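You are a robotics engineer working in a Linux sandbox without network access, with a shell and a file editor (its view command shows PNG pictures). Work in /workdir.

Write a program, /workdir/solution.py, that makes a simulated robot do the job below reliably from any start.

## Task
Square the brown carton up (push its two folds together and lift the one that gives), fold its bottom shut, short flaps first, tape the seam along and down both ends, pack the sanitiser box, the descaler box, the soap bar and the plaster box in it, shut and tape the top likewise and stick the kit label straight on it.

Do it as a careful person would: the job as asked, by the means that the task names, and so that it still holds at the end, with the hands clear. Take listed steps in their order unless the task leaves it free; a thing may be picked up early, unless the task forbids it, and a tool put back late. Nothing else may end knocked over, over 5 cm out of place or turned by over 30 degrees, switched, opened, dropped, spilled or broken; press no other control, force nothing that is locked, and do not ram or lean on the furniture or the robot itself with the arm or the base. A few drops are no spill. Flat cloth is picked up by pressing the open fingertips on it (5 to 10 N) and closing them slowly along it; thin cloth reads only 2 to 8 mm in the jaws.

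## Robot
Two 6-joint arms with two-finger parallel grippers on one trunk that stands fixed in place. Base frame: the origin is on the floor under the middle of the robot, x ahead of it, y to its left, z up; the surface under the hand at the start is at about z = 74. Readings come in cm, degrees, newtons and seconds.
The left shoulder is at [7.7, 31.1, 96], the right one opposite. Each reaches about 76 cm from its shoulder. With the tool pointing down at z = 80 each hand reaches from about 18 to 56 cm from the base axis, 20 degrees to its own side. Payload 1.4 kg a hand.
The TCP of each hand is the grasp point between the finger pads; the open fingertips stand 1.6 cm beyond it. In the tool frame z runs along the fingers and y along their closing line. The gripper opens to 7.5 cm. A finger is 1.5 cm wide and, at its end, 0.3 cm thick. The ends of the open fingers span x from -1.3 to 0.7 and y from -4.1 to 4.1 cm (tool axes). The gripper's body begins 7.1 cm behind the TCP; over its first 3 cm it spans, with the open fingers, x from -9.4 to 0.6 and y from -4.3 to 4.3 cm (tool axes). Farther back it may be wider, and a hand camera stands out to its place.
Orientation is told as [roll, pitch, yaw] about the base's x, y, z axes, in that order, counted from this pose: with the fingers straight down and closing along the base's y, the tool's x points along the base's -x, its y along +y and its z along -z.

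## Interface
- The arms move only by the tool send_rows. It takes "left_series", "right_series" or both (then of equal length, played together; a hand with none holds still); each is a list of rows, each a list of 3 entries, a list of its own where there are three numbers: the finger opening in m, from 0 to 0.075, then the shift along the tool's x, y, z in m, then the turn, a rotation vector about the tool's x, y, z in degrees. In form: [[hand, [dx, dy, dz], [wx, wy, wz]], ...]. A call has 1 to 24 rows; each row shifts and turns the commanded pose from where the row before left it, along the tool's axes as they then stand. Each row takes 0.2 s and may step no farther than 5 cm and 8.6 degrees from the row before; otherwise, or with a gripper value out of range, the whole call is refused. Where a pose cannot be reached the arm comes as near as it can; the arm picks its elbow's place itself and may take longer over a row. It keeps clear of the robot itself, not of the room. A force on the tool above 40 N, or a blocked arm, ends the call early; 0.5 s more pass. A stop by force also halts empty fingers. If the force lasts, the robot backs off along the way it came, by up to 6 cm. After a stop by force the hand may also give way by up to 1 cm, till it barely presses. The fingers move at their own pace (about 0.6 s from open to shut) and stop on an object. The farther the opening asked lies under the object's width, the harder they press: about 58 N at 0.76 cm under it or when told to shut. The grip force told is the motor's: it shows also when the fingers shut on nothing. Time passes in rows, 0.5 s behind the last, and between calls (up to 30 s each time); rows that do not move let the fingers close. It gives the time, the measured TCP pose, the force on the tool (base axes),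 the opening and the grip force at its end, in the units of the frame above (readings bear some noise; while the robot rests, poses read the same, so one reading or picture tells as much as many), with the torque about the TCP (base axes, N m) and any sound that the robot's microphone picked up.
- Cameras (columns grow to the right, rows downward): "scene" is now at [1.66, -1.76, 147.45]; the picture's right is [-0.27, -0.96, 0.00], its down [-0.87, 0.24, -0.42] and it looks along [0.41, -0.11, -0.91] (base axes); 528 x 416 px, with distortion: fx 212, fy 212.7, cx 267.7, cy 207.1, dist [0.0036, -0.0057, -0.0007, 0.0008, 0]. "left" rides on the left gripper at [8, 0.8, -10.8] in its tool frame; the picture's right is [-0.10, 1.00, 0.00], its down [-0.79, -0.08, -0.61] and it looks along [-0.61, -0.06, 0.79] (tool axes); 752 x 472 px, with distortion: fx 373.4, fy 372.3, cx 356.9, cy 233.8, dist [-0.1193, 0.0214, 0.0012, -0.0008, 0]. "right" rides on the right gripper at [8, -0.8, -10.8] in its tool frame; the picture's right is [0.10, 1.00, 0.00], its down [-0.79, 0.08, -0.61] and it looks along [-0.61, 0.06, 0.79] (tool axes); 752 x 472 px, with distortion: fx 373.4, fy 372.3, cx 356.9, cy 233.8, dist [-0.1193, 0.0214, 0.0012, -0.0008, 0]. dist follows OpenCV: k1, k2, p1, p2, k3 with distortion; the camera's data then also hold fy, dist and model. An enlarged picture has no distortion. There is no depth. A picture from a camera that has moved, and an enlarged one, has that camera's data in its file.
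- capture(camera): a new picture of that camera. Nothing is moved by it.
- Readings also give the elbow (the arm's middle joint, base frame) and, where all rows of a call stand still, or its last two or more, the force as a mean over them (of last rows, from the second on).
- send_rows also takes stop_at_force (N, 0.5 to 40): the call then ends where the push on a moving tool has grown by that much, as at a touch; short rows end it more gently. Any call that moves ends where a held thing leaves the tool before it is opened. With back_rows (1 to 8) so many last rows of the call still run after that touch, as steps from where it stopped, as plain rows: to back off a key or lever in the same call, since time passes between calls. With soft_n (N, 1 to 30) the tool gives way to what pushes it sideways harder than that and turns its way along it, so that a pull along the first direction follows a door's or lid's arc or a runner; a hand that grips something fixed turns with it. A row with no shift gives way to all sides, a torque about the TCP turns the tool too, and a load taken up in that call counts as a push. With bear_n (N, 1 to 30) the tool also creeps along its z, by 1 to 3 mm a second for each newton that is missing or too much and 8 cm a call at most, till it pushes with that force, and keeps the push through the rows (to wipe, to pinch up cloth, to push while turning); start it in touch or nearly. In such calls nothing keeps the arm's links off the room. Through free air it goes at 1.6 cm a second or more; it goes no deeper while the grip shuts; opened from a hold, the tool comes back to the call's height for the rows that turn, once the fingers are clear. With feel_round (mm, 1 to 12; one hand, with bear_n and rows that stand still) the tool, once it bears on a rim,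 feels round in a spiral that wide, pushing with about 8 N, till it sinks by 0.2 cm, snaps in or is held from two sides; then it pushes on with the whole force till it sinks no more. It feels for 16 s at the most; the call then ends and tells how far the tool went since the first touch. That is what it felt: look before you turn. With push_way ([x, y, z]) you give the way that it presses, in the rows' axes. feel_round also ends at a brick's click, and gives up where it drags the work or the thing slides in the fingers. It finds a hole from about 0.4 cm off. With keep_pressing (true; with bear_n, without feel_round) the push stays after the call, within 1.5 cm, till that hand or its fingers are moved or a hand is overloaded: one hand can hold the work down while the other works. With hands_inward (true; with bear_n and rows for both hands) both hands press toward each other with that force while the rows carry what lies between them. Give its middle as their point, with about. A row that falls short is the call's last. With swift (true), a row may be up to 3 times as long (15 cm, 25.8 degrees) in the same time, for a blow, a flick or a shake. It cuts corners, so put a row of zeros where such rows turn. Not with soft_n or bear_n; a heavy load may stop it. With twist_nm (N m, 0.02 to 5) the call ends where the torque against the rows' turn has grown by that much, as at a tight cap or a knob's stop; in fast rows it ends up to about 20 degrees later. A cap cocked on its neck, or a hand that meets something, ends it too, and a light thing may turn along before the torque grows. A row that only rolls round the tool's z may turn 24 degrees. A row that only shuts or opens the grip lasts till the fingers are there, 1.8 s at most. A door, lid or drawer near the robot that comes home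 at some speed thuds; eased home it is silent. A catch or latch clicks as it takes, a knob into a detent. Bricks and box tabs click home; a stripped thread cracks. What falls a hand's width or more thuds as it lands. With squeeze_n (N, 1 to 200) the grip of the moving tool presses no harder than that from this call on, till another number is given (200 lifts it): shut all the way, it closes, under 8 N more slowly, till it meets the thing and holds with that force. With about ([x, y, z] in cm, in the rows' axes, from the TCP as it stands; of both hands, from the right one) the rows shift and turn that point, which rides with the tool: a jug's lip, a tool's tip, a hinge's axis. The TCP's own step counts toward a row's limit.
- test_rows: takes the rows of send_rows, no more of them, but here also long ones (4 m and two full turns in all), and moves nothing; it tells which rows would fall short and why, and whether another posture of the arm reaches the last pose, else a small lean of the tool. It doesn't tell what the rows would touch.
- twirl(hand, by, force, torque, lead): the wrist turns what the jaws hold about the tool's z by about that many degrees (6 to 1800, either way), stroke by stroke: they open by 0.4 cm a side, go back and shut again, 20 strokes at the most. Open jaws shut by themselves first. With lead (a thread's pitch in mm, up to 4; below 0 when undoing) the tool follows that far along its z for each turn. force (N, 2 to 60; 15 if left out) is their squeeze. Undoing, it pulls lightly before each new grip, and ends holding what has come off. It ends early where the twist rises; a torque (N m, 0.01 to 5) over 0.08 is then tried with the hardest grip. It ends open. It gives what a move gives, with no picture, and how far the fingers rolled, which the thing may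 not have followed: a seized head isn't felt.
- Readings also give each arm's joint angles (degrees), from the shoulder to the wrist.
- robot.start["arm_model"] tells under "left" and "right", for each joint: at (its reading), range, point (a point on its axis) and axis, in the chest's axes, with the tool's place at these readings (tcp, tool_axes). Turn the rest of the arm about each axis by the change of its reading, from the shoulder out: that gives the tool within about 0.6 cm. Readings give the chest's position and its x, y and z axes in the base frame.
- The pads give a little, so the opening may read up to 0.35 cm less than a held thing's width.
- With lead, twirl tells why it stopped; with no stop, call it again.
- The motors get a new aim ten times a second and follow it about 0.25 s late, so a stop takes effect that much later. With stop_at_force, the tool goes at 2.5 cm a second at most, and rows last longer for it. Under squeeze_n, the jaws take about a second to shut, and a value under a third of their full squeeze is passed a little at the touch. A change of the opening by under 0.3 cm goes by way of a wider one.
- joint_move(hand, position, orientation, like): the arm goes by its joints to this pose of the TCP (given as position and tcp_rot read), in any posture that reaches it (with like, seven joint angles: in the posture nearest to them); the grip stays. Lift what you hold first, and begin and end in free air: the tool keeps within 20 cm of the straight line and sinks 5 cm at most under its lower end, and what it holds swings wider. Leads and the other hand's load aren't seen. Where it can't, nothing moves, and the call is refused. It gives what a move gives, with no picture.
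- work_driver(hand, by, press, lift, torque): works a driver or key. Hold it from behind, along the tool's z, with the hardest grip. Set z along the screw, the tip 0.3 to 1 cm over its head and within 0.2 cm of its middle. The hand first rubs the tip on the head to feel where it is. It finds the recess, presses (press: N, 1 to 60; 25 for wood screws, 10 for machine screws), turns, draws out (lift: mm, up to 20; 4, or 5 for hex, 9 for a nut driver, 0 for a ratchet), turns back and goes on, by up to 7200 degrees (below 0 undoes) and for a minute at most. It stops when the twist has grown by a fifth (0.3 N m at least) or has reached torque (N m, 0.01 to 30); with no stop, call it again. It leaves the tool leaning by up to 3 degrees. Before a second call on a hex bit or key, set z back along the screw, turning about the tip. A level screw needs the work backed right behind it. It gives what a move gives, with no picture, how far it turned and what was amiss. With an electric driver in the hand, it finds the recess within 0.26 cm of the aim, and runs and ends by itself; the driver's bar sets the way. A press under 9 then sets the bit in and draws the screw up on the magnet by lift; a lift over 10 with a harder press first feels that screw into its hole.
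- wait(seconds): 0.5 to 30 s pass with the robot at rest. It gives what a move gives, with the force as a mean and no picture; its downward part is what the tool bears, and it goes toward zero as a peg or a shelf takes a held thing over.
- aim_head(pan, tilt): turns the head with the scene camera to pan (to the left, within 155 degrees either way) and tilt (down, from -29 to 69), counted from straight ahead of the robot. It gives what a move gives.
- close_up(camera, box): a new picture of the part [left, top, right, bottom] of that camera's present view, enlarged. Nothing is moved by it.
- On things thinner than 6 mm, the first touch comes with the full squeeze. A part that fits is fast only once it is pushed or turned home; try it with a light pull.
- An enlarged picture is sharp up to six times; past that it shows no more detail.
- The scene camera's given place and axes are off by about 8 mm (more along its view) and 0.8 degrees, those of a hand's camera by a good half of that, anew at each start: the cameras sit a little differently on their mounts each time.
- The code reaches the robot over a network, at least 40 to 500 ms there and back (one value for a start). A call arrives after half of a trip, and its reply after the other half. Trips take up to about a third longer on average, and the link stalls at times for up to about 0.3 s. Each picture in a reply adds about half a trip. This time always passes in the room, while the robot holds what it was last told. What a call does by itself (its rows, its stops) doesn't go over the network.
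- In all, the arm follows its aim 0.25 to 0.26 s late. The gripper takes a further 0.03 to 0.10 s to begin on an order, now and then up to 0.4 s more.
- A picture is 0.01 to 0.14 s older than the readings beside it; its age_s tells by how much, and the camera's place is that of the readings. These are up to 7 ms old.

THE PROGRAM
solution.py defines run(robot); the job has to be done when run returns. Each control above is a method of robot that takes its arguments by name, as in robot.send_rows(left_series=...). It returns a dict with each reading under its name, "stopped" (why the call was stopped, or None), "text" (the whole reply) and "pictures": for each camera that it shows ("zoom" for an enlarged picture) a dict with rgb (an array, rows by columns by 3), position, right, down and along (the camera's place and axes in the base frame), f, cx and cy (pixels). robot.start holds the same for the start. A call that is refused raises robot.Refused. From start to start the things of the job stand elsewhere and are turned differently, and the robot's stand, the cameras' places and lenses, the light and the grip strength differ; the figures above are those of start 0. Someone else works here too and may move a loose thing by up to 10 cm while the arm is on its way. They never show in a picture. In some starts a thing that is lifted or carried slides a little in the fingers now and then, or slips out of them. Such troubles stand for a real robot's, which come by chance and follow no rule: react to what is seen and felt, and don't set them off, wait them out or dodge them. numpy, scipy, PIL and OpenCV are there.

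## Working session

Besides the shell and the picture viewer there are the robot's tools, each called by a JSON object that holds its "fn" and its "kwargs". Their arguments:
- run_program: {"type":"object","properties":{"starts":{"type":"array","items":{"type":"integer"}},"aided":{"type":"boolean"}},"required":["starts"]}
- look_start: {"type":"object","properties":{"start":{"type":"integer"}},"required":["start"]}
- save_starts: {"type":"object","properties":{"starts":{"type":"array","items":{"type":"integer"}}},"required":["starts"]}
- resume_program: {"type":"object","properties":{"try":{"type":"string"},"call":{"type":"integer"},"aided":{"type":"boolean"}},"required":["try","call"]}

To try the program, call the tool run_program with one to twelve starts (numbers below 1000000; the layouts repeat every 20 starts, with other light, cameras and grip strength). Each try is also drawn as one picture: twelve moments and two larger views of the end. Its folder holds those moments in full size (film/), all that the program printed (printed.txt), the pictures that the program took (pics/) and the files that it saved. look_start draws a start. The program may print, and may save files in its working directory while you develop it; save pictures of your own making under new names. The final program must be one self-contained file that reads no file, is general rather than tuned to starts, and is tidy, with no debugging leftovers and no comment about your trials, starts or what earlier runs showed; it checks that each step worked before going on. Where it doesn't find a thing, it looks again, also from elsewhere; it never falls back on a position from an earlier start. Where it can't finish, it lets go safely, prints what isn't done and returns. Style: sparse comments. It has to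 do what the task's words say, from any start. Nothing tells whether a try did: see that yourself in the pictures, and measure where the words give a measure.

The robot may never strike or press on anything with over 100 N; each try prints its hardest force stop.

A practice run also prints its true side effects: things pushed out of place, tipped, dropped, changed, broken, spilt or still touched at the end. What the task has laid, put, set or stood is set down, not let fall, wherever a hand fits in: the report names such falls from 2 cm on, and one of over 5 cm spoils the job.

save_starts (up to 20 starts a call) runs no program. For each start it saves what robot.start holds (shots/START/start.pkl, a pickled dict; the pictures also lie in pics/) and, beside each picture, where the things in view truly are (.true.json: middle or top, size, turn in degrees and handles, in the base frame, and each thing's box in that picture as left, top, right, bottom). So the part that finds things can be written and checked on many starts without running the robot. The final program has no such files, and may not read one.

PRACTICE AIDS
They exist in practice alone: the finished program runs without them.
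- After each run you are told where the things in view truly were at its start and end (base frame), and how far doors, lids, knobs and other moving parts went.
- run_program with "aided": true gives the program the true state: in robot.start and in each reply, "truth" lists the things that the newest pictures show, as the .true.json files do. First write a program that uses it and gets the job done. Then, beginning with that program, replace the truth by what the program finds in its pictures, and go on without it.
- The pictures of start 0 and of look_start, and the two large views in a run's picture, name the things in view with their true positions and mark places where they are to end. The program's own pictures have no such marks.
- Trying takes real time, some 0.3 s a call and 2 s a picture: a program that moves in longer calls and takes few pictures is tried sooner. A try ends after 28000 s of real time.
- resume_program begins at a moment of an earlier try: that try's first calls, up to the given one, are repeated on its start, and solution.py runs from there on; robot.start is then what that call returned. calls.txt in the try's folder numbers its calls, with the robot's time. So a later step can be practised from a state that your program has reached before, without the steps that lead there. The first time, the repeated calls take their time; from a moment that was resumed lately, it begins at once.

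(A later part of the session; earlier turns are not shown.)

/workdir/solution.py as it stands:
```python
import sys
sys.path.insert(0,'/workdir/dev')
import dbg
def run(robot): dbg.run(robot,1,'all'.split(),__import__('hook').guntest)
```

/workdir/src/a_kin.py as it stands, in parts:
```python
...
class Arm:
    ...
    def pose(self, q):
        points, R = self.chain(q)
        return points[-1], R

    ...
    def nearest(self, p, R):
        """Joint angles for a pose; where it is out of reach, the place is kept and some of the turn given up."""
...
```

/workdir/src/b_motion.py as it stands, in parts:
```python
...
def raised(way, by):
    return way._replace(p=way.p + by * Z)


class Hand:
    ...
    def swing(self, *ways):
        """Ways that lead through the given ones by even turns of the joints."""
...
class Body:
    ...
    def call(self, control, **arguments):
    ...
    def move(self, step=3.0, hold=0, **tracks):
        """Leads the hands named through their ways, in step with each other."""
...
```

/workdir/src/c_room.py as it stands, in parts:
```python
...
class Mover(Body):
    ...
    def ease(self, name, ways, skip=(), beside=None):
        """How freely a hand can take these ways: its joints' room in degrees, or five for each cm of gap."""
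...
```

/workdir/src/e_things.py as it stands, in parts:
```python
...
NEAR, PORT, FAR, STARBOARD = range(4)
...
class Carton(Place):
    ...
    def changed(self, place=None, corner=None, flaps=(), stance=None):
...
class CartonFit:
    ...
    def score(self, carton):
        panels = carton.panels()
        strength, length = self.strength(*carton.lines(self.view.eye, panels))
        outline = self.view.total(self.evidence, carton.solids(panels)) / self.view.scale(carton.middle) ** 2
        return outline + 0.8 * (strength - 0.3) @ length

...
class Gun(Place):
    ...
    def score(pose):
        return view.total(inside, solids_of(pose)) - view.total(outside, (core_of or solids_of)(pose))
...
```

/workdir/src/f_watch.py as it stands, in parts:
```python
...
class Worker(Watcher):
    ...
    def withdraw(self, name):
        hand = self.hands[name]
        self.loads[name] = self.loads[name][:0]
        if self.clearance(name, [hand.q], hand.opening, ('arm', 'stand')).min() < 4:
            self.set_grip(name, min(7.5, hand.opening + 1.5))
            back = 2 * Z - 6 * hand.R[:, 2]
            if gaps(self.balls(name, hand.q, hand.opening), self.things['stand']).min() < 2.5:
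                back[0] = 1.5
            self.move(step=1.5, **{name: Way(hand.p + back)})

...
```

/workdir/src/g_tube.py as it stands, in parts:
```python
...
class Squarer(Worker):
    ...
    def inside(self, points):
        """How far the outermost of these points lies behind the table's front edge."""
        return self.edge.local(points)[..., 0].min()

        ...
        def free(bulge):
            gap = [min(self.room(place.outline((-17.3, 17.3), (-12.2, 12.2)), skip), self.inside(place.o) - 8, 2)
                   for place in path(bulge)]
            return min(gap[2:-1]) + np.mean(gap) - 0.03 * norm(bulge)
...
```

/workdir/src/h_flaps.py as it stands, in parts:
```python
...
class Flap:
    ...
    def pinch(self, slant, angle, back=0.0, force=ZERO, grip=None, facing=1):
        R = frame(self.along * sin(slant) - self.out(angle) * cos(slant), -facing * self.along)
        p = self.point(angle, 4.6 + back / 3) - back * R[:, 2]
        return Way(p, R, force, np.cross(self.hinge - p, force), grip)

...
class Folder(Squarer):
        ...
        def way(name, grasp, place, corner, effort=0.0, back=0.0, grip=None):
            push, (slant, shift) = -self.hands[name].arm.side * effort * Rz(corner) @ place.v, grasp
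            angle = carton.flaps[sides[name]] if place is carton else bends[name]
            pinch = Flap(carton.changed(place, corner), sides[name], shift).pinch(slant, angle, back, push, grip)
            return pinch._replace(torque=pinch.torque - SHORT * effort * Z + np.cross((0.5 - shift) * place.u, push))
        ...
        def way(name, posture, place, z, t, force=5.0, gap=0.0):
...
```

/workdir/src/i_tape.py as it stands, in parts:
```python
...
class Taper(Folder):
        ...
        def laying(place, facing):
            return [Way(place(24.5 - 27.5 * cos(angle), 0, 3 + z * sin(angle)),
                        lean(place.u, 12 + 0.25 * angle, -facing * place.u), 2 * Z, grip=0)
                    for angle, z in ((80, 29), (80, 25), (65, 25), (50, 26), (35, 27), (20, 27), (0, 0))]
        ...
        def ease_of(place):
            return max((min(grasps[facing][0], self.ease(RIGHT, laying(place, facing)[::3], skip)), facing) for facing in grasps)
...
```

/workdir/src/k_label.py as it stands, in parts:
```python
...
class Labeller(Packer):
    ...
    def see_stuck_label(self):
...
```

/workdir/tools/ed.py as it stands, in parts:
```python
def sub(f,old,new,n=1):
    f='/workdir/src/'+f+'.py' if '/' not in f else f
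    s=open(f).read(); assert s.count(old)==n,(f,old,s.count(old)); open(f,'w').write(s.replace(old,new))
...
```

```bash
cd /workdir; ls runs | tail -8; for s in 82 86 88 90 74 75; do echo "--- $s"; grep "##\|!!\|==\|tape gun#\|STOP\|Error" runs/119_start$s/log.txt | cut -c1-170 | head -40; done
```

```text
119_start72
119_start74
119_start75
119_start81
119_start82
119_start86
119_start88
119_start90
--- 82
== 0 survey call 0 t 0
   tape gun#23 [ 39.  -47.3] 8 err [-0.7 -0.1] 0
== 1 choose_spot call 54 t 123
== end call 55 t 124
## in [ 35.8 -47.8 106.9] ([37.0, -48.0, 104.8], [40.1, -47.1, 95.8], -14.0, 70)
## in [ 46.4 -47.5 104.2] ([46.0, -47.7, 101.5], [49.4, -46.8, 92.6], 43.0, 110)
## dropped 0 ([30.8, -60.0, 76.0], [39.0, -55.3, 76.7], 40.0, 176)
   tape gun#32 [ 31.3 -59.9] 40 err [-0.5 -0.1] 0
## in [ 28.9 -62.  105.9] ([28.9, -62.4, 101.9], [32.2, -63.8, 93.1], -1.0, 101)
## in [ 50.  -51.7 104.5] ([50.8, -52.5, 101.1], [53.7, -51.7, 92.1], -20.0, 75)
   tape gun#35 [ 32.  -45.8] -21 err [-0.6  0.2] 0
   tape gun#37 [ 38.6 -47. ] 7 err [-0.7 -0.1] 0
## end ([37.9, -47.1, 76.9], [47.0, -44.2, 76.9], 7.0, 0)
--- 86
== 0 survey call 0 t 0
   tape gun#23 [ 38.1 -52.7] -4 err [-0.7  0. ] 0
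== 1 choose_spot call 54 t 106
== end call 55 t 108
## in [ 35.5 -52.7 106.8] ([36.7, -53.4, 104.4], [39.5, -53.1, 95.2], -29.0, 74)
## in [ 45.5 -53.3 104.1] ([45.3, -53.5, 101.0], [48.5, -53.3, 92.0], 36.0, 108)
## dropped 0 ([28.0, -62.6, 76.1], [37.0, -59.5, 76.7], 30.0, 176)
   tape gun#32 [ 28.5 -62.8] 30 err [-0.5  0.2] 0
## in [ 25.8 -64.3 105.8] ([26.3, -64.6, 101.5], [29.5, -66.2, 92.7], -2.0, 102)
## in [ 45.7 -47.6 105. ] ([46.2, -47.5, 101.2], [47.8, -44.6, 92.3], 30.0, 73)
   tape gun#35 [ 30.5 -56.8] 29 err [-0.5 -0.1] 0
   tape gun#37 [ 38.1 -52.5] -7 err [-0.6 -0. ] 0
## end ([37.5, -52.5, 76.9], [47.0, -51.9, 76.9], -7.0, 0)
--- 88
== 0 survey call 0 t 0
   tape gun#23 [ 35.1 -48.7] -17 err [-0.6  0.3] -1
== 1 choose_spot call 54 t 115
== end call 55 t 117
## in [ 32.3 -47.9 106.9] ([33.3, -48.3, 104.4], [36.6, -48.2, 95.5], -29.0, 71)
## in [ 45.6 -53.5 104.3] ([45.3, -53.4, 101.2], [48.8, -53.2, 92.3], 33.0, 110)
## dropped 0 ([28.2, -62.5, 76.1], [37.2, -59.4, 76.7], 30.0, 176)
   tape gun#32 [ 28.7 -62.8] 30 err [-0.5  0.3] 0
## in [ 25.8 -64.2 106. ] ([26.4, -64.3, 102.1], [30.1, -65.8, 93.5], 0.0, 106)
## in [ 49.7 -48.6 104.4] ([50.1, -49.0, 100.9], [52.8, -48.2, 91.8], -21.0, 77)
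   tape gun#35 [ 33.4 -43.1] -21 err [-0.7  0.3] 0
   tape gun#37 [ 34.9 -48.5] -19 err [-0.6  0.4] 0
## end ([34.3, -48.1, 76.9], [43.7, -49.6, 76.9], -19.0, 0)
--- 90
== 0 survey call 0 t 0
   tape gun#23 [ 37.3 -48.3] 1 err [-0.7 -0. ] 0
== 1 choose_spot call 54 t 106
== end call 55 t 107
   tape gun#29 [ 37.4 -48.3] 1 err [-0.8 -0. ] 0
   tape gun#31 [ 31.8 -56.9] 17 err [-0.5 -0.1] 1
   STOP 86 stopped in row 9 (right hand): the force on the tool passed its limit at 46 N (the reading
--- 74
== 0 survey call 0 t 0
   tape gun#23 [ 29.2 -56.7] -1 err [-0.8  0.2] 0
== 1 choose_spot call 54 t 101
== end call 55 t 102
   tape gun#29 [ 29.2 -56.7] -1 err [-0.8  0.2] 0
   tape gun#31 [ 28.6 -57.2] 18 err [-0.6  0.2] 0
## dropped 1 ([25.9, -41.2, 77.7], [32.2, -34.1, 77.8], 38.0, 2)
   tape gun#36 [ 26.8 -41.5] 38 err [-0.9  0.3] 0
   tape gun#38 [ 29.  -56.1] -3 err [-0.8  0.3] 0
## end ([28.2, -55.8, 76.9], [37.6, -54.5, 76.9], -3.0, 0)
--- 75
== 0 survey call 0 t 0
   tape gun#23 [ 37.4 -48.5] 5 err [-0.6 -0. ] 0
== 1 choose_spot call 54 t 101
== end call 55 t 102
   tape gun#29 [ 37.5 -48.5] 5 err [-0.7  0. ] 0
   tape gun#31 [ 34.7 -56.7] 18 err [-0.5 -0.1] 1
   STOP 87 stopped in row 6 (right hand): the force on the tool passed its limit at 41 N (the reading
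```

```bash
cd /workdir; cat src/i_tape.py; cat dev/hook.py
```

```text
# ---------------------------------------------------------------- taping

class Grasp(namedtuple('Grasp', 'p R')):
    """The tool's pose in the axes of the gun that it holds."""

    WEIGHT = 4.5 * Z

    def lying(self, place, z=0.0, load=0, grip=None):
        return Way(place(0, 0, GUN_HEIGHT + z) + place.R @ self.p, place.R @ self.R, load * self.WEIGHT,
                   load * np.cross(7 * place.u, self.WEIGHT), grip)

    def rolling(self, roller, along, pitch, force=ZERO):
        """The way that has the roller at a point, with the gun pitched down ahead by this angle."""
        axes = frame(np.cross(along, Z), along * cos(pitch) - Z * sin(pitch))
        arm = axes @ (GUN_ROLLER - self.p)
        return Way(roller - arm, axes @ self.R, force + self.WEIGHT,
                   np.cross(arm, force) + np.cross(6 * axes[:, 0], self.WEIGHT))

    def points(self, hand, points):
        """Where points of the gun are, by the hand's readings."""
        return hand.p + (points - self.p) @ self.R @ hand.R.T

    def balls(self):
        balls = np.array([(-3.5, 0, 0, 2), (1, 0, 0, 2), (12.7, 2.6, 0, 5.6), (19, -0.5, 0, 3), (23, -2.5, 0, 2.6)])
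        return np.c_[(balls[:, :3] - self.p) @ self.R, balls[:, 3]]


SHIFTING = Grasp(vec(2, 0, -0.7), lean(X, 10, -X))
TAPING = Grasp(vec(4, 0, -0.7), lean(X, 25, X))


class Taper(Folder):
    """Tapes the seam with the gun in the right hand, while the left one holds the long flaps down."""

    STEEP, SHALLOW, CUTTING, PUSH = 70, 42, 54, 7.5

    def __init__(self, robot):
        super().__init__(robot)
        self.unbroken = False

    def gun_ease(self, place, grasp):
        ways = [grasp.lying(place, z, grip=5) for z in (0, 10 if grasp is TAPING else 6)]
        return self.ease(RIGHT, ways, ('table', 'gun', 'arm'))

    def choose_rest(self, ease_of):
        """A free place for the gun beside the carton, at which the hand has the most ease."""
        zone = [self.spot.block((-14, 17), (-13, 10), (0, 9))]

        def free(place):
            outline = np.vstack([place.outline((-6.2, 7), (-1.5, 1.5), 3), place.outline((7, 24.6), (-4.6, 8), 3)])
            return min(gaps(np.c_[outline, np.zeros(len(outline))], zone).min(), self.gap(outline, ('gun', 'stand')) - 2,
                       self.inside(place(2, 0)) - 3, 3) - 0.1 * norm(place.o - self.home.o) - 0.02 * abs(place.yaw)
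        places = [Gun((x, y, yaw)) for x in range(26, 51, 3) for y in range(-72, -41, 3) for yaw in range(-20, 101, 10)]
        return max(sorted(places, key=free)[-400:], key=lambda place: 3 * free(place) + min(10, ease_of(place)))

    def tip_gun(self):
        """Tips a gun that stands on its edge back onto its side plate."""
        roll, push = self.gun.points(GUN_ROLL.mean(axis=0)), -self.gun.axes[:, 2]

        def ways(R):
            return [tip(vec(*(roll + by * push)[:2], TABLE + z), R, grip=0) for by, z in ((-7, 16), (-7, 8.3), (4, 8.3), (4, 16))]
        out = (roll - self.right.arm.base) * vec(1, 1, 0)
        axes = [lean(out, angle, side * self.gun.u) for angle in (10, 20, 30) for side in (1, -1)]
        first, *others = ways(self.choose(RIGHT, axes, ways, ('gun', 'arm')))
        self.travel(RIGHT, first)
        self.move(right=others, step=1)
        self.park(RIGHT)

    def flip_gun(self):
        """Lifts a gun that lies upside down by the end of its handle till it hangs, and lays it down the other way."""
        gun, skip = self.gun, ('table', 'gun', 'arm')

        def lifting(facing, slant):
            R = lean(gun.u, slant, facing * gun.u)
            return [Way(gun(-3, 0, gun.height + 0.2 + z), R, grip=grip) for z, grip in ((8, 5), (0, 5), (8, 0))]

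        def laying(place, facing):
            return [Way(place(24.5 - 27.5 * cos(angle), 0, 3 + z * sin(angle)),
                        lean(place.u, 12 + 0.25 * angle, -facing * place.u), 2 * Z, grip=0)
                    for angle, z in ((80, 29), (80, 25), (65, 25), (50, 26), (35, 27), (20, 27), (0, 0))]
        grasps = {facing: max((self.ease(RIGHT, lifting(facing, slant), skip) - 0.1 * abs(slant), slant)
                              for slant in range(-30, 31, 10)) for facing in (1, -1)}

        def ease_of(place):
            return max((min(grasps[facing][0], self.ease(RIGHT, laying(place, facing)[::3], skip)), facing) for facing in grasps)
        place = self.choose_rest(lambda place: ease_of(place)[0])
        facing = ease_of(place)[1]
        above, grasp, lifted = lifting(facing, grasps[facing][1])
        hanging, *down = laying(place, facing)
        self.travel(RIGHT, above)
        self.move(right=raised(grasp, 4))
        self.settle(RIGHT)
        self.move(right=grasp, step=1.5)
        self.settle(RIGHT)
        self.set_grip(RIGHT, 0, squeeze_n=16)
        if not 1.7 < self.right.opening < 2.8:
            raise Trouble("the gun's handle is not in the jaws")
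        up = [raised(lifted, z)._replace(force=z / 5 * Z) for z in (0, 12, 22)]
        self.move(right=[up[0]] + [Way(*self.right.arm.pose(self.right.arm.nearest(way.p, way.R)[0]), way.force) for way in up[1:]],
                  step=1.5)
        self.move(right=[way._replace(p=vec(*way.p[:2], hanging.p[2])) for way in self.right.swing(hanging)], step=1.2, hold=5)
        self.move(right=down, step=1.2, hold=2)
        self.set_grip(RIGHT, 5)
        self.move(right=Way(down[-1].p + 8 * Z))
        self.keep_gun(place)
        self.park(RIGHT)

    def right_gun(self):
        """Finds the gun, and sets it the right way up if it has fallen."""
        self.park()
        for _ in range(4):
            if not self.see_gun().roll:
                return self.gun
            if self.gun.roll == 180:
                self.flip_gun()
            else:
                self.tip_gun()
        raise Trouble('the gun does not lie the right way up')

    def take_gun(self, grasp, height):
        gun = self.gun
        self.travel(RIGHT, grasp.lying(gun, 8, grip=5))
        self.confirm(RIGHT, find_gun, gun, vec(20, 20, 0))
        self.move(right=grasp.lying(gun, 5))
        self.settle(RIGHT)
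        self.move(right=grasp.lying(gun), step=1.5)
        self.settle(RIGHT)
        self.set_grip(RIGHT, 0, squeeze_n=200)
        if not 1.7 < self.right.opening < 2.8:
            raise Trouble("the gun's handle is not in the jaws")
        del self.things['gun']
        self.loads[RIGHT] = grasp.balls()
        self.rescue = lambda: self.put_gun(grasp, gun)
        self.move(right=grasp.lying(gun, height, 1), step=1.5, hold=1)

    def put_gun(self, grasp, place):
        if self.right.opening > 1.2:
            height = np.clip(self.right.goal.p[2] - grasp.lying(place).p[2], 3, 12)
            self.travel(RIGHT, grasp.lying(place, height, 1), ('table',) * int(height < 5), step=2)
            self.move(right=grasp.lying(place, 2, 1), step=1.5)
            self.settle(RIGHT)
            self.move(right=[grasp.lying(place, 0, 1), grasp.lying(place)], step=0.7, hold=1)
            self.set_grip(RIGHT, 5)
            self.move(right=grasp.lying(place, 8))
        self.rescue, self.loads[RIGHT] = None, self.loads[RIGHT][:0]
        self.keep_gun(place)
        self.park(RIGHT)

    def shift_gun(self, place):
        self.take_gun(SHIFTING, 3)
        self.put_gun(SHIFTING, place)
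        if norm(self.see_gun().o - place.o) > 2.5 or abs(wrap(self.gun.yaw - place.yaw)) > 12:
            raise Trouble('the gun does not lie where it should')

    def ready_gun(self):
        if self.gun_ease(self.right_gun(), TAPING) < 4:
            self.shift_gun(self.choose_rest(lambda place: min(self.gun_ease(place, grasp) for grasp in (SHIFTING, TAPING))))

    def return_gun(self):
        if norm(self.right_gun().o - self.home.o) > 2.5 or abs(wrap(self.gun.yaw - self.home.yaw)) > 12:
            self.shift_gun(self.home)

    def hold_flaps(self):
        """Presses both long flaps shut, one finger on each."""
        carton = self.carton

        def fingers(posture, z, force=0.0):
            a, slant = posture
            way = Rz(2 * a - 11) @ carton.u
            return tip(carton(a, 0.4, carton.top + 0.3 + z), lean(way, slant + 1.7 * z, -way), -force * Z, 6)
        # The fingertips' pads grip the card only while the fingers lean less than about 40 degrees.
        posture = max(itertools.product((-7, -6, -7.8, -5), (33, 35, 37, 39)), key=lambda posture: min(
            5, self.ease(LEFT, [fingers(posture, z) for z in (0, 3, 8)], ('carton', 'arm'))))
        self.travel(LEFT, fingers(posture, 8))
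        self.confirm_carton()
        self.move(left=fingers(posture, 6))
        self.settle(LEFT)
        self.move(left=[fingers(posture, 3, 3), fingers(posture, 0, 13)], step=1, hold=2)
        self.keep(carton.changed(flaps=enumerate([90] * 4)))

    def change_hold(self):
        """Takes the left hand out of the gun's way, to the edge of its own flap."""
        carton = self.carton

        def finger(posture, z, force=0.0):
            a, ahead, across = posture
            R = frame(ahead * carton.u - (across + 0.03 * z) * carton.v - Z, -carton.u)
            return tip(carton(a, 5, carton.top + z), R, -force * Z, 0)
        posture = max([(a, *slant) for slant in ((0.45, 0.62), (0.55, 0.62), (0.6, 0.75), (0.8, 1)) for a in (-2, -4, -6)],
                      key=lambda posture: min(5, self.ease(LEFT, [finger(posture, z) for z in (0, 3)], ('carton', 'arm'))))
        p, leaning_more = self.left.goal.p, rot(-8 * unit(np.cross(Z, self.left.goal.R[:, 2]))) @ self.left.goal.R
        self.move(left=[Way(p, leaning_more), Way(p + 2 * Z - 1.5 * carton.u), Way(p + 3 * Z + 6 * carton.v)], step=1.5)
        self.left.most_lead = Hand.MOST_LEAD
        self.move(left=[finger(posture, 3), finger(posture, 0), finger(posture, 0, 12.5)], step=1.5, hold=1)

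    def sight_gun(self):
        """The grasp as it shows: the gun droops in the jaws, which takes its roller to one side."""
        view = self.look(TAPING.points(self.right, GUN_WEB[0]), vec(10, 10, 6))
        tape = view.tint((*TAPE[:2], 0.1, 2, 9)) * np.minimum(view.saturation, 0.7)

        def contrast(grasp):
            return np.mean([sign * view.sample(tape, grasp.points(self.right, GUN_WEB + side * (2.4 - sign * by) * Z))
                            for side in (-1, 1) for sign in (-1, 1) for by in (0.15, 0.4, 0.7)])
        grasp = max((TAPING._replace(R=Ry(droop) @ TAPING.R) for droop in np.arange(-6, 16, 0.25)), key=contrast)
        if contrast(grasp) < 0.06:
            raise Trouble("the gun's tape does not show where it should")
        return grasp

    def run_tape(self):
        """Rolls a strip up the far wall, along the seam and down the near wall, and tilts the blade into it."""
        carton, steep, shallow, push = self.carton, self.STEEP, self.SHALLOW, self.PUSH
        u = carton.u
        self.travel(RIGHT, TAPING.rolling(carton(15.5, 0, carton.top + 2), u, steep), step=2, hold=2)
        grasp = self.sight_gun()
        self.hold_flaps()

        def roll(*stations, step=0.6, hold=0):
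            self.move(right=[grasp.rolling(carton(a, 0, carton.top + z), u, pitch, along * u + up * Z)
                             for a, z, pitch, along, up in stations], step=step, hold=hold)
            a, _, z = carton.local(grasp.points(self.right, GUN_ROLLER))
            return a, z - carton.top
        roll((14.5, -3, steep, 0, 0), (13, -4.2, steep, 0, 0), step=1.5, hold=2)
        self.settle(RIGHT)
        self.sounds = ''
        far = np.clip(roll((11.4, -4.2, steep, 0, 0), (11.4, -4.2, steep, -push, 0), step=0.5, hold=3)[0], 9, 13.5)
        far = min(far, roll((far, -1, steep, -push, 1.2), step=0.4)[0])
        for z in np.arange(-0.4, 4, 0.6):
            a, level = roll((far, z, steep, -2.5, 1), hold=1)
            if a < far - 0.8:
                break
        started = 'rip' in self.sounds
        a, level = roll((min(a, far - 2.2), level, steep, 0, -push), hold=1)
        level = np.clip(roll((min(a - 0.5, far - 4.2), level, steep, 0, -push), hold=1)[1], -1, 3.5)
        self.change_hold()
        level = np.clip(roll((far - 13, level, 55, 0, -push), (far - 20, level, shallow, 0, -push))[1], -1, 3.5)
        for a in far - np.arange(20.7, 27, 0.6):
            z = roll((a, level, shallow, 0, -3.5), hold=1)[1]
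            if z < level - 0.7:
                break
        else:
            raise Trouble('the roller has not come to the near edge')
        near, z = a - 1.2, level - 2.9
        near, z = roll((near, z, shallow, 0, -1.5), (near, z, shallow, 2, -1.5), (near, z, shallow, push, -1), hold=2)
        if z > level - 0.7:
            raise Trouble('the roller has not stayed on the near wall')
        self.unbroken = started and 'snap' not in self.sounds
        roll((near, level - 6, shallow, push, -1.2), step=0.4, hold=2)
        with contextlib.suppress(Trouble):
            roll((near, level - 6, self.CUTTING, push, -1.2), hold=1)
        roll((near - 2, level - 5, self.CUTTING - 4, 0, 0), (near - 3, 5, 60, 0, 0), step=1)

    def seam_taped(self):
        """Whether the strip holds both flaps level all along the seam, and shows on the near wall."""
        carton = self.see_carton(flaps=[PORT, STARBOARD])
        fit = CartonFit(self.look(carton.middle, vec(13, 13, 8)))
        tail, length, _ = (fit.taped(carton, points) for points, _ in carton.seam(1))
        return min(carton.flaps[[PORT, STARBOARD]]) > 75 and tail[:3].all() and length.sum() >= len(length) - 1

    def tape(self):
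        if self.attempt > 1 and self.unbroken and self.seam_taped():
            return
        self.unbroken = False
        self.ready_gun()
        if min(self.see_standing(flaps=[PORT, STARBOARD]).flaps[[PORT, STARBOARD]]) < 35:
            raise Trouble('a long flap stands too high')
        gun = self.gun
        self.take_gun(TAPING, 12)
        self.run_tape()
        self.move(left=[Way(self.left.goal.p), Way(self.left.goal.p + 4 * Z + 7 * self.carton.v)], step=1.5)
        self.park(LEFT)
        self.put_gun(TAPING, gun)
        if not self.seam_taped():
            raise Trouble('the strip has a gap')
        if not self.unbroken and self.attempt < 3:
            raise Trouble('the strip may not have stuck to the far wall')
import numpy as np
def hook(S,G,P,wrap):
    def gun(s,grasp,tag):
        t=G.T.get('red tape gun')
        if not t: return P('   gun',tag,'unseen')
        est=grasp.points(s.right,np.array([[0,0,0],[9.4,1.7,0]])); c=s.carton
        d=[c.R.T@(np.array(p)-e) for p,e in zip((t['handles'][0],t['centre']),est)]
        P('   gun',tag,'err handle',d[0],'centre',d[1],'roller b',round(d[0][1]+(d[1][1]-d[0][1])*23.3/9.4,1),t['yaw'],t['tilt'])
    @wrap(S.Taper,'sight_gun')
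    def _(old,s):
        g=G.grasp=old(s); gun(s,g,f'#{G.k} droop {S.rotvec(g.R@S.TAPING.R.T)[1]:.1f}'); return g
    @wrap(S.Taper,'seam_taped')
    def _(old,s):
        r=old(s); P(f'   taped#{G.k}',r); return r
    @wrap(S.Body,'move')
    def _(old,s,*a,**k):
        import sys
        old(s,*a,**k)
        if sys._getframe(2).f_code.co_name=='roll' and getattr(S,'ROLL',1):
            import dbg
            c=s.carton; h=s.right; g=G.grasp; goal=h.goal.p+(S.GUN_ROLLER-g.p)@g.R@h.goal.R.T; t=G.T.get('red tape gun'); tb=''
            if t: a0,a1=c.local(t['handles'][0]),c.local(t['centre']); tb=round(a0[1]+(a1[1]-a0[1])*23.3/9.4,1)
            P('    roll',c.local(goal)[::2]-(0,c.top),'is',c.local(g.points(h,S.GUN_ROLLER))-(0,0,c.top),'b',tb,'F',(h.force@c.R)[::2].round(),'C',dbg.carton_error(S,c,G.T)[0][:2],'L',c.local(s.left.fingertip)[:2],(s.left.force@c.R)[::2].round())
    def where(s,names):
        c=s.carton
        return [f"{n.split()[0]}{c.local(t['centre'])} {S.wrap(t['yaw']+90*(n=='kit label')-c.yaw,180):.0f} t{t['tilt']}" for n in names for t in [G.T.get(n)] if t]
    @wrap(S.Packer,'packed')
    def _(old,s,n):
        r=old(s,n); P(f'   packed#{G.k}',r,*where(s,[m for m in S.GOODS if m not in s.things])); return r
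    @wrap(S.Packer,'put_good')
    def _(old,s,name,good,*g):
        P('   relay',name[0],good.o[:2],round(good.yaw),good.floor,g); return old(s,name,good,*g)
    @wrap(S.Folder,'carry')
    def _(old,s,turn=0):
        P('   carry',turn); return old(s,turn)
    @wrap(S.Watcher,'look')
    def _(old,s,*a):
        v=old(s,*a)
        if 'label' in G.step: P(f'   lab#{G.k}',*where(s,['kit label']),s.pinch and tuple(s.pinch))
        return v
    fp=S.find_paper
    def find_paper(*a):
        r=fp(*a); P('   paper',r and (a[1].local(r.o)[:2],round(r.yaw-a[1].yaw,1))); return r
    S.find_paper=find_paper
def guntest(S,G,P,wrap):
    hook(S,G,P,wrap)
    def tell(job,tag):
        job.call('wait',seconds=.5); job.look(job.home.o,S.vec(30,30,0)); t=G.T.get('red tape gun'); P('##',tag,t and (t['handles'][0],t['centre'],t['yaw'],t['tilt']))
    @wrap(S.Body,'move')
    def _(old,s,*a,**k):
        import sys
        old(s,*a,**k)
        if sys._getframe(2).f_code.co_name in('flip_gun','tip_gun') and s.right.goal.p[2]>88: tell(s,f'in {s.right.p}')
    def after(job):
        import traceback
        V=S.vec; y=job.carton.o[1]
        try:
            if job.spot.o[1]<-24.5:
                for st in job.crack,job.open_up,job.stand,job.true_up: G.step=st.__name__; P('==',G.step); job.insist(st)
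                return
            G.step='gun'; k=round(job.home.o[0]*10)%3
            if k==0: job.insist(job.flip_gun,tries=1)
            else:
                job.ready_gun(); job.take_gun(S.TAPING,12); job.rescue=None
                w=S.TAPING.rolling(V(57,-42,S.TABLE+(7 if k==1 else 3)),S.Rz(-15)@S.X,8 if k==1 else 25); w=w._replace(R=S.rot((-10 if k==1 else -25)*(S.Rz(-15)@S.X))@w.R) if 0 else w
                job.travel('right',w,('table',),step=2,hold=2); job.set_grip('right',6); job.move(right=S.Way(job.right.p-6*job.right.R[:,2]+5*S.Z)); job.loads['right']=job.loads['right'][:0]; job.keep_gun(S.Gun((40,-42,-15),90)); job.park()
            tell(job,f'dropped {k}'); job.insist(job.return_gun); tell(job,'end')
        except Exception: P(traceback.format_exc())
    G.after=after
```

```bash
cd /workdir; cat src/*.py > solution.py; python -m py_compile solution.py && wc solution.py; python -m pyflakes solution.py 2>&1 | head; awk 'length>125 {print FILENAME": "FNR": "length}' src/*.py; grep -n "print(\|open(\|#" solution.py | cut -c1-160; cat src/l_job.py; head -30 solution.py
```

```text
  2544  15370 128678 solution.py
python3.13: No module named pyflakes
src/b_motion.py: 165: 129
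src/e_things.py: 145: 130
src/e_things.py: 325: 126
src/f_watch.py: 46: 128
src/g_tube.py: 53: 126
src/h_flaps.py: 81: 139
src/i_tape.py: 63: 130
src/i_tape.py: 87: 129
src/i_tape.py: 101: 132
src/i_tape.py: 103: 127
src/k_label.py: 38: 128
src/k_label.py: 105: 131
77:# ---------------------------------------------------------------- arms
304:        # A hand that presses too hard counts as blocked, and both hands go slack: press again, more lightly.
327:            # A row that falls short is the last one of its call.
383:# ---------------------------------------------------------------- room
493:        # The robot keeps the commanded pose clear of its stand, and that lies beyond a hand that presses.
526:# ---------------------------------------------------------------- pictures
528:# hue, its spread, least and most saturation, and a chroma that is enough under a highlight
677:# ---------------------------------------------------------------- the carton
846:# ---------------------------------------------------------------- the other things
1085:# ---------------------------------------------------------------- looking
1307:                print(f"{step.__name__.replace('_', ' ')}, try {self.attempt}: {trouble}")
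1337:# ---------------------------------------------------------------- from the flat carton to a standing tube
1475:        # At the end of its reach the left arm cannot press hard enough: then both hands work farther to the left.
1618:# ---------------------------------------------------------------- flaps
1860:            # In the full carton the goods stop a short flap, and the finger would slide off its end.
1928:            # The fingers' slanted side must lean clear of the flap's edge.
1984:# ---------------------------------------------------------------- taping
2154:        # The fingertips' pads grip the card only while the fingers lean less than about 40 degrees.
2261:# ---------------------------------------------------------------- packing
2326:        # A place from which a second move is needed is worth little, and the more the nearer it is to the right hand.
2406:# ---------------------------------------------------------------- the label
2456:        # From here on the label may hide some of the card.
2513:            print(f'The label is not straight: it lies {askew:.0f} degrees off the seam.')
2516:# ---------------------------------------------------------------- the job
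2539:        print('The carton is packed, taped and labelled.')
2544:        print(f"Stopped: {trouble}. Not done: {', '.join(words for words, _ in parts)}.")


# ---------------------------------------------------------------- the job

def plan(job):
    """The parts of the job in their order, each with its steps."""
    shut = [(job.shut_near_flap,), (job.shut_far_flap,), (job.bend_long_flap, LEFT), (job.bend_long_flap, RIGHT)]
    return ([('find the things', [(job.survey,), (job.choose_spot,)]),
             ('square the carton up', [(job.crack,), (job.open_up,), (job.stand,), (job.true_up,)]),
             ('fold the bottom shut', shut), ('tape the bottom', [(job.tape,)]),
             ('turn the carton over', [(job.turn_over,), (job.splay,)])]
            + [(f'pack the {name}', [(job.pack, name)]) for name in GOODS]
            + [('fold the top shut', shut), ('tape the top', [(job.tape,)]),
               ('stick the label on', [(job.take_label,), (job.lay_label,), (job.rub_label,)]),
               ('put the tape gun back', [(job.return_gun,)])])


def run(robot):
    job = Labeller(robot)
    parts = plan(job)
    try:
        while parts:
            for step in parts[0][1]:
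                job.insist(*step)
            del parts[0]
        print('The carton is packed, taped and labelled.')
    except Trouble as trouble:
        with contextlib.suppress(Trouble):
            job.insist(job.return_gun, tries=1)
            del parts[-1]
        print(f"Stopped: {trouble}. Not done: {', '.join(words for words, _ in parts)}.")
import contextlib
import itertools
import re
from collections import namedtuple

import cv2
import numpy as np
from scipy import ndimage, optimize
from scipy.spatial import distance
from scipy.spatial.transform import Rotation

LEFT, RIGHT = HANDS = ('left', 'right')
OTHER = {LEFT: RIGHT, RIGHT: LEFT}
X, Y, Z = np.eye(3)
ZERO = np.zeros(3)
DOWN = np.diag([-1.0, 1.0, -1.0])


class Trouble(Exception):
    """A step did not work."""


def vec(*values):
    return np.array(values, float)


def unit(v):
    return np.asarray(v, float) / np.linalg.norm(v)
```

```bash
cd /workdir; for d in runs/118_*; do echo "$d $(stat -c %y $d/calls.txt | cut -c12-19) $(ls -tr $d/pics | head -1 | xargs -I{} stat -c %y $d/pics/{} | cut -c12-19) $(tail -1 $d/calls.txt | cut -c1-40)"; done; (timeout 60 python tools/dry.py 4 | tail -3 | cut -c1-200) & (timeout 60 python tools/dry.py 7 | tail -3 | cut -c1-200); wait; head -c 200 solution.py
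```

```text
runs/118_start72 00:00:00 00:00:00 824 1713.9 s joint_move
runs/118_start73 00:00:00 00:00:00 828 1870.2 s wait
runs/118_start74 00:00:00 00:00:00 878 1784.3 s wait
runs/118_start75 00:00:00 00:00:00 865 1715.1 s wait
runs/118_start76 00:00:00 00:00:00 787 1681.9 s wait
runs/118_start77 00:00:00 00:00:00 445 936.3 s joint_move
runs/118_start78 00:00:00 00:00:00 442 972.2 s send_rows
runs/118_start79 00:00:00 00:00:00 906 1916.0 s wait
runs/118_start81 00:00:00 00:00:00 183 419.5 s send_rows
runs/118_start83 00:00:00 00:00:00 882 1888.7 s wait
runs/118_start84 00:00:00 00:00:00 937 2010.5 s joint_move
runs/118_start85 00:00:00 00:00:00 820 1939.5 s wait
7 spot [ 43. -25.] -30 slides 1 (3.6, 26, 1, 0) l10:35,12 16s
     shut_near_flap raise_flap BODY -0.5
4 spot [ 42. -18.] -25 slides 1 (-3.6, 20, 1, 0) r10:40,-37 l0:41,4 r10:37,-46 r40:37,-46 r40:37,-46 20s
     shut_near_flap raise_flap BODY -1.5
import contextlib
import itertools
import re
from collections import namedtuple

import cv2
import numpy as np
from scipy import ndimage, optimize
from scipy.spatial import distance
from scipy.spatial
```

```bash
cd /workdir; for p in b_motion.py:165 e_things.py:145 e_things.py:325 f_watch.py:46 g_tube.py:53 h_flaps.py:81 k_label.py:38 k_label.py:105; do f=${p%:*}; n=${p#*:}; echo "--$p"; sed -n "$((n-1)),$((n+1))p" src/$f; done; cat tools/ed.py
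```

```text
--b_motion.py:165
            # A row that falls short is the last one of its call.
            shorts = re.findall(r'(left|right) hand out of reach.*?row (\d+).*?short by ([\d.]+) cm and ([\d.]+)', reply['text'])
            played = min([24] + [int(row) for _, row, _, _ in shorts])
--e_things.py:145
            angles = np.arange(55, 101, 2.5) if side == NEAR else np.arange(-50, 91, 5)
        return max(angles, key=lambda angle: self.score(carton.changed(flaps={side: angle})) + 10 * (angle > 82 and side != NEAR))

--e_things.py:325
            pose[2] = label.yaw
            if across(slate, pose, 0.8).mean(axis=1).min() > 0.4 and across(view.value, pose, -0.4).mean(axis=1).min() > 0.55:
                return label
--f_watch.py:46
        """A picture from a hand's camera."""
        hand, picture = self.hands[name], self.call('close_up', camera=name, box=[0, 0, *self.frames[name]])['pictures']['zoom']
        view, turn = View(picture, white=white_of(picture['rgb'])), hand.R @ hand.told[1].T
--g_tube.py:53
            tracks = [[tip(at(*first), R, -press * Z)] + [tip(at(*spot), R) for spot in others] for R in options]
            yield max(((min(8, self.ease(name, track, self.BARE)), track[0].R) for track in tracks), key=lambda pair: pair[0])

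--h_flaps.py:81
                    for t in np.linspace(0.2, 1, 5)]
        grasps = {name: prefer(itertools.product(slants, (0.5, -2.5, -5.5)), lambda grasp: 1.5 * (0.5 - grasp[1]), lambda grasp: self.ease(
            name, [way(name, grasp, *station) for station in ((*first, 0, 7), first, *stations[::2], (*last, 0, 7))],
--k_label.py:38
                      pinch.peeling(feeder)[-1]]
            laying = [pinch.laying(target, carton.top, angle) for angle in (40, 7)] + [pinch.way(target, -9, carton.top + 3, 8)]
            return min(self.ease(LEFT, taking, ('feeder', 'arm')), self.ease(LEFT, laying, ('carton', 'arm')))
--k_label.py:105
    def rub_label(self):
        label, spots = self.see_stuck_label(), [(-1.8, 0), (-3.6, 1.9), (-3.6, -1.9), (0, -1.9), (3.6, -1.9), (3.6, 1.9), (0, 1.9)]
        self.dab(label, spots, self.pressing_axes(label, spots))
def sub(f,old,new,n=1):
    f='/workdir/src/'+f+'.py' if '/' not in f else f
    s=open(f).read(); assert s.count(old)==n,(f,old,s.count(old)); open(f,'w').write(s.replace(old,new))
def span(f,a,b,new):
    f='/workdir/src/'+f+'.py' if '/' not in f else f
    s=open(f).read(); i=s.index(a); j=s.index(b,i) if b else len(s); open(f,'w').write(s[:i]+new+s[j:])
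```

```bash
cd /workdir; sed -n 72,90p src/h_flaps.py; PYTHONPATH=tools python - <<'E'
from ed import *
sub('b_motion',"""re.findall(r'(left|right) hand out of reach.*?row (\\d+).*?short by ([\\d.]+) cm and ([\\d.]+)', reply['text'])""","""re.findall(r'(left|right) hand out of reach.*?row (\\d+).*?short by ([\\d.]+) cm and ([\\d.]+)',
                                reply['text'])""")
sub('e_things',"""return max(angles, key=lambda angle: self.score(carton.changed(flaps={side: angle})) + 10 * (angle > 82 and side != NEAR))""","""return max(angles, key=lambda angle: self.score(carton.changed(flaps={side: angle}))
                   + 10 * (angle > 82 and side != NEAR))""")
sub('e_things',"""            if across(slate, pose, 0.8).mean(axis=1).min() > 0.4 and across(view.value, pose, -0.4).mean(axis=1).min() > 0.55:
""","""            outside, inside = across(slate, pose, 0.8), across(view.value, pose, -0.4)
            if outside.mean(axis=1).min() > 0.4 and inside.mean(axis=1).min() > 0.55:
""")
sub('f_watch',"""        hand, picture = self.hands[name], self.call('close_up', camera=name, box=[0, 0, *self.frames[name]])['pictures']['zoom']
""","""        hand = self.hands[name]
        picture = self.call('close_up', camera=name, box=[0, 0, *self.frames[name]])['pictures']['zoom']
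""")
sub('g_tube',"""            yield max(((min(8, self.ease(name, track, self.BARE)), track[0].R) for track in tracks), key=lambda pair: pair[0])
""","""            eases = [(min(8, self.ease(name, track, self.BARE)), track[0].R) for track in tracks]
            yield max(eases, key=lambda pair: pair[0])
""")
sub('k_label',"""            laying = [pinch.laying(target, carton.top, angle) for angle in (40, 7)] + [pinch.way(target, -9, carton.top + 3, 8)]
""","""            laying = [pinch.laying(target, carton.top, angle) for angle in (40, 7)]
            laying.append(pinch.way(target, -9, carton.top + 3, 8))
""")
sub('k_label',"""        label, spots = self.see_stuck_label(), [(-1.8, 0), (-3.6, 1.9), (-3.6, -1.9), (0, -1.9), (3.6, -1.9), (3.6, 1.9), (0, 1.9)]
""","""        label = self.see_stuck_label()
        spots = [(-1.8, 0), (-3.6, 1.9), (-3.6, -1.9), (0, -1.9), (3.6, -1.9), (3.6, 1.9), (0, 1.9)]
""")
sub('i_tape',"""        return max(sorted(places, key=free)[-400:], key=lambda place: 3 * free(place) + min(10, ease_of(place)))""","""        return max(sorted(places, key=free)[-400:], key=lambda place: 3 * free(place) + min(10, ease_of(place)))""")
sub('i_tape',"""            return [tip(vec(*(roll + by * push)[:2], TABLE + z), R, grip=0) for by, z in ((-7, 16), (-7, 8.3), (4, 8.3), (4, 16))]
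""","""            return [tip(vec(*(roll + by * push)[:2], TABLE + z), R, grip=0)
                    for by, z in ((-7, 16), (-7, 8.3), (4, 8.3), (4, 16))]
""")
sub('i_tape',"""            return max((min(grasps[facing][0], self.ease(RIGHT, laying(place, facing)[::3], skip)), facing) for facing in grasps)
""","""            return max((min(grasps[facing][0], self.ease(RIGHT, laying(place, facing)[::3], skip)), facing)
                       for facing in grasps)
""")
sub('i_tape',"""        up = [raised(lifted, z)._replace(force=z / 5 * Z) for z in (0, 12, 22)]
        self.move(right=[up[0]] + [Way(*self.right.arm.pose(self.right.arm.nearest(way.p, way.R)[0]), way.force) for way in up[1:]],
                  step=1.5)
        self.move(right=[way._replace(p=vec(*way.p[:2], hanging.p[2])) for way in self.right.swing(hanging)], step=1.2, hold=5)
""","""        arm = self.right.arm
        up = [Way(*arm.pose(arm.nearest(lifted.p + z * Z, lifted.R)[0]), z / 5 * Z) for z in (12, 22)]
        self.move(right=[lifted] + up, step=1.5)
        across = [way._replace(p=vec(*way.p[:2], hanging.p[2])) for way in self.right.swing(hanging)]
        self.move(right=across, step=1.2, hold=5)
""")
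E
grep -n "def raised" -A3 src/*.py; grep -n "^class Way\|^Way" -A6 src/*.py; sed -n 305,335p src/e_things.py
```

```text
        def way(name, grasp, place, corner, effort=0.0, back=0.0, grip=None):
            push, (slant, shift) = -self.hands[name].arm.side * effort * Rz(corner) @ place.v, grasp
            angle = carton.flaps[sides[name]] if place is carton else bends[name]
            pinch = Flap(carton.changed(place, corner), sides[name], shift).pinch(slant, angle, back, push, grip)
            return pinch._replace(torque=pinch.torque - SHORT * effort * Z + np.cross((0.5 - shift) * place.u, push))
        first, last = (carton, carton.corner), (self.spot, 90)
        stations = [(carton.toward(self.spot, t), carton.corner + t * (end - carton.corner), 1.5 + 3.5 * t)
                    for t in np.linspace(0.2, 1, 5)]
        grasps = {name: prefer(itertools.product(slants, (0.5, -2.5, -5.5)), lambda grasp: 1.5 * (0.5 - grasp[1]), lambda grasp: self.ease(
            name, [way(name, grasp, *station) for station in ((*first, 0, 7), first, *stations[::2], (*last, 0, 7))],
            ('carton', 'arm')), 14) for name, slants in ((LEFT, (50, 60, 40)), (RIGHT, (0, 15, -15, 30)))}

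        def both(*stations, **options):
            self.move(**{name: [way(name, grasps[name], *station) for station in stations] for name in HANDS}, **options)
        for name in HANDS:
            self.travel(name, way(name, grasps[name], *first, 0, 7, 4.5))
        self.confirm_carton()
        both((*first, 0, 3.5), step=2)
src/b_motion.py:17:def raised(way, by):
src/b_motion.py-18-    return way._replace(p=way.p + by * Z)
src/b_motion.py-19-
src/b_motion.py-20-
src/b_motion.py:3:Way = namedtuple('Way', 'p R force torque grip', defaults=(None, ZERO, ZERO, None))
src/b_motion.py-4-
src/b_motion.py-5-
src/b_motion.py-6-def tip(point, R, force=ZERO, grip=None):
src/b_motion.py-7-    """The way that has the fingertips at a point, pressing with a force."""
src/b_motion.py-8-    reach = 1.4 * R[:, 2]
src/b_motion.py-9-    return Way(point - reach, R, force, np.cross(reach, force), grip)
def find_label(view):
    """The place of the label, with u from its free end into its slate blue feeder, against which it shows."""
    z, slate = TABLE + LABEL_HEIGHT, view.tint(SLATE) * (view.value < 0.45)
    sides = [([(a, 3 * side, 0) for a in np.linspace(-1.5, 4, 12)], side * Y) for side in (-1, 1)]
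    sides.append(([(4.5, b, 0) for b in np.linspace(-2.5, 2.5, 12)], X))

    def across(image, pose, offset):
        points = np.array([np.array(points) + offset * out for points, out in sides])
        return view.sample(image, vec(*pose[:2], z) + points @ Rz(pose[2]).T)

    def contrast(pose, width=0.2):
        return (across(view.light, pose, -width) - across(view.light, pose, width)).mean()
    for area, pixels in view.blobs(slate, z, 0.8, 0.8):
        paper = np.argwhere(view.patch(pixels) * (view.value > 0.55))[:, ::-1]
        if 30 < area < 260 and len(paper):
            middle = view.lift(paper.mean(axis=0), z)
            starts = [np.r_[(middle - back * Rz(yaw) @ X)[:2], yaw] for yaw in range(-180, 180, 10) for back in (0, 1, 2)]
            pose = climb(contrast, max(starts, key=lambda pose: contrast(pose, 0.8)), (0.4, 0.4, 4), 3)
            label = max((Place(pose, wrap(pose[2] + turn)) for turn in (0, 180)),
                        key=lambda place: view.share(slate, [place.outline((5.5, 9), (-5, 5), LABEL_HEIGHT)]))
            pose[2] = label.yaw
            outside, inside = across(slate, pose, 0.8), across(view.value, pose, -0.4)
            if outside.mean(axis=1).min() > 0.4 and inside.mean(axis=1).min() > 0.55:
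                return label
    return None


def find_paper(view, guess, z, tilt=0.0):
    """The place of the label over the carton, whose colour shows round its rim."""
    rim = [((a, 3 * side, 0), side * Y) for side in (-1, 1) for a in np.linspace(-4, 4, 12)]
    rim += [((4.5 * side, b, 0), side * X) for side in (-1, 1) for b in np.linspace(-2.5, 2.5, 6)]
```

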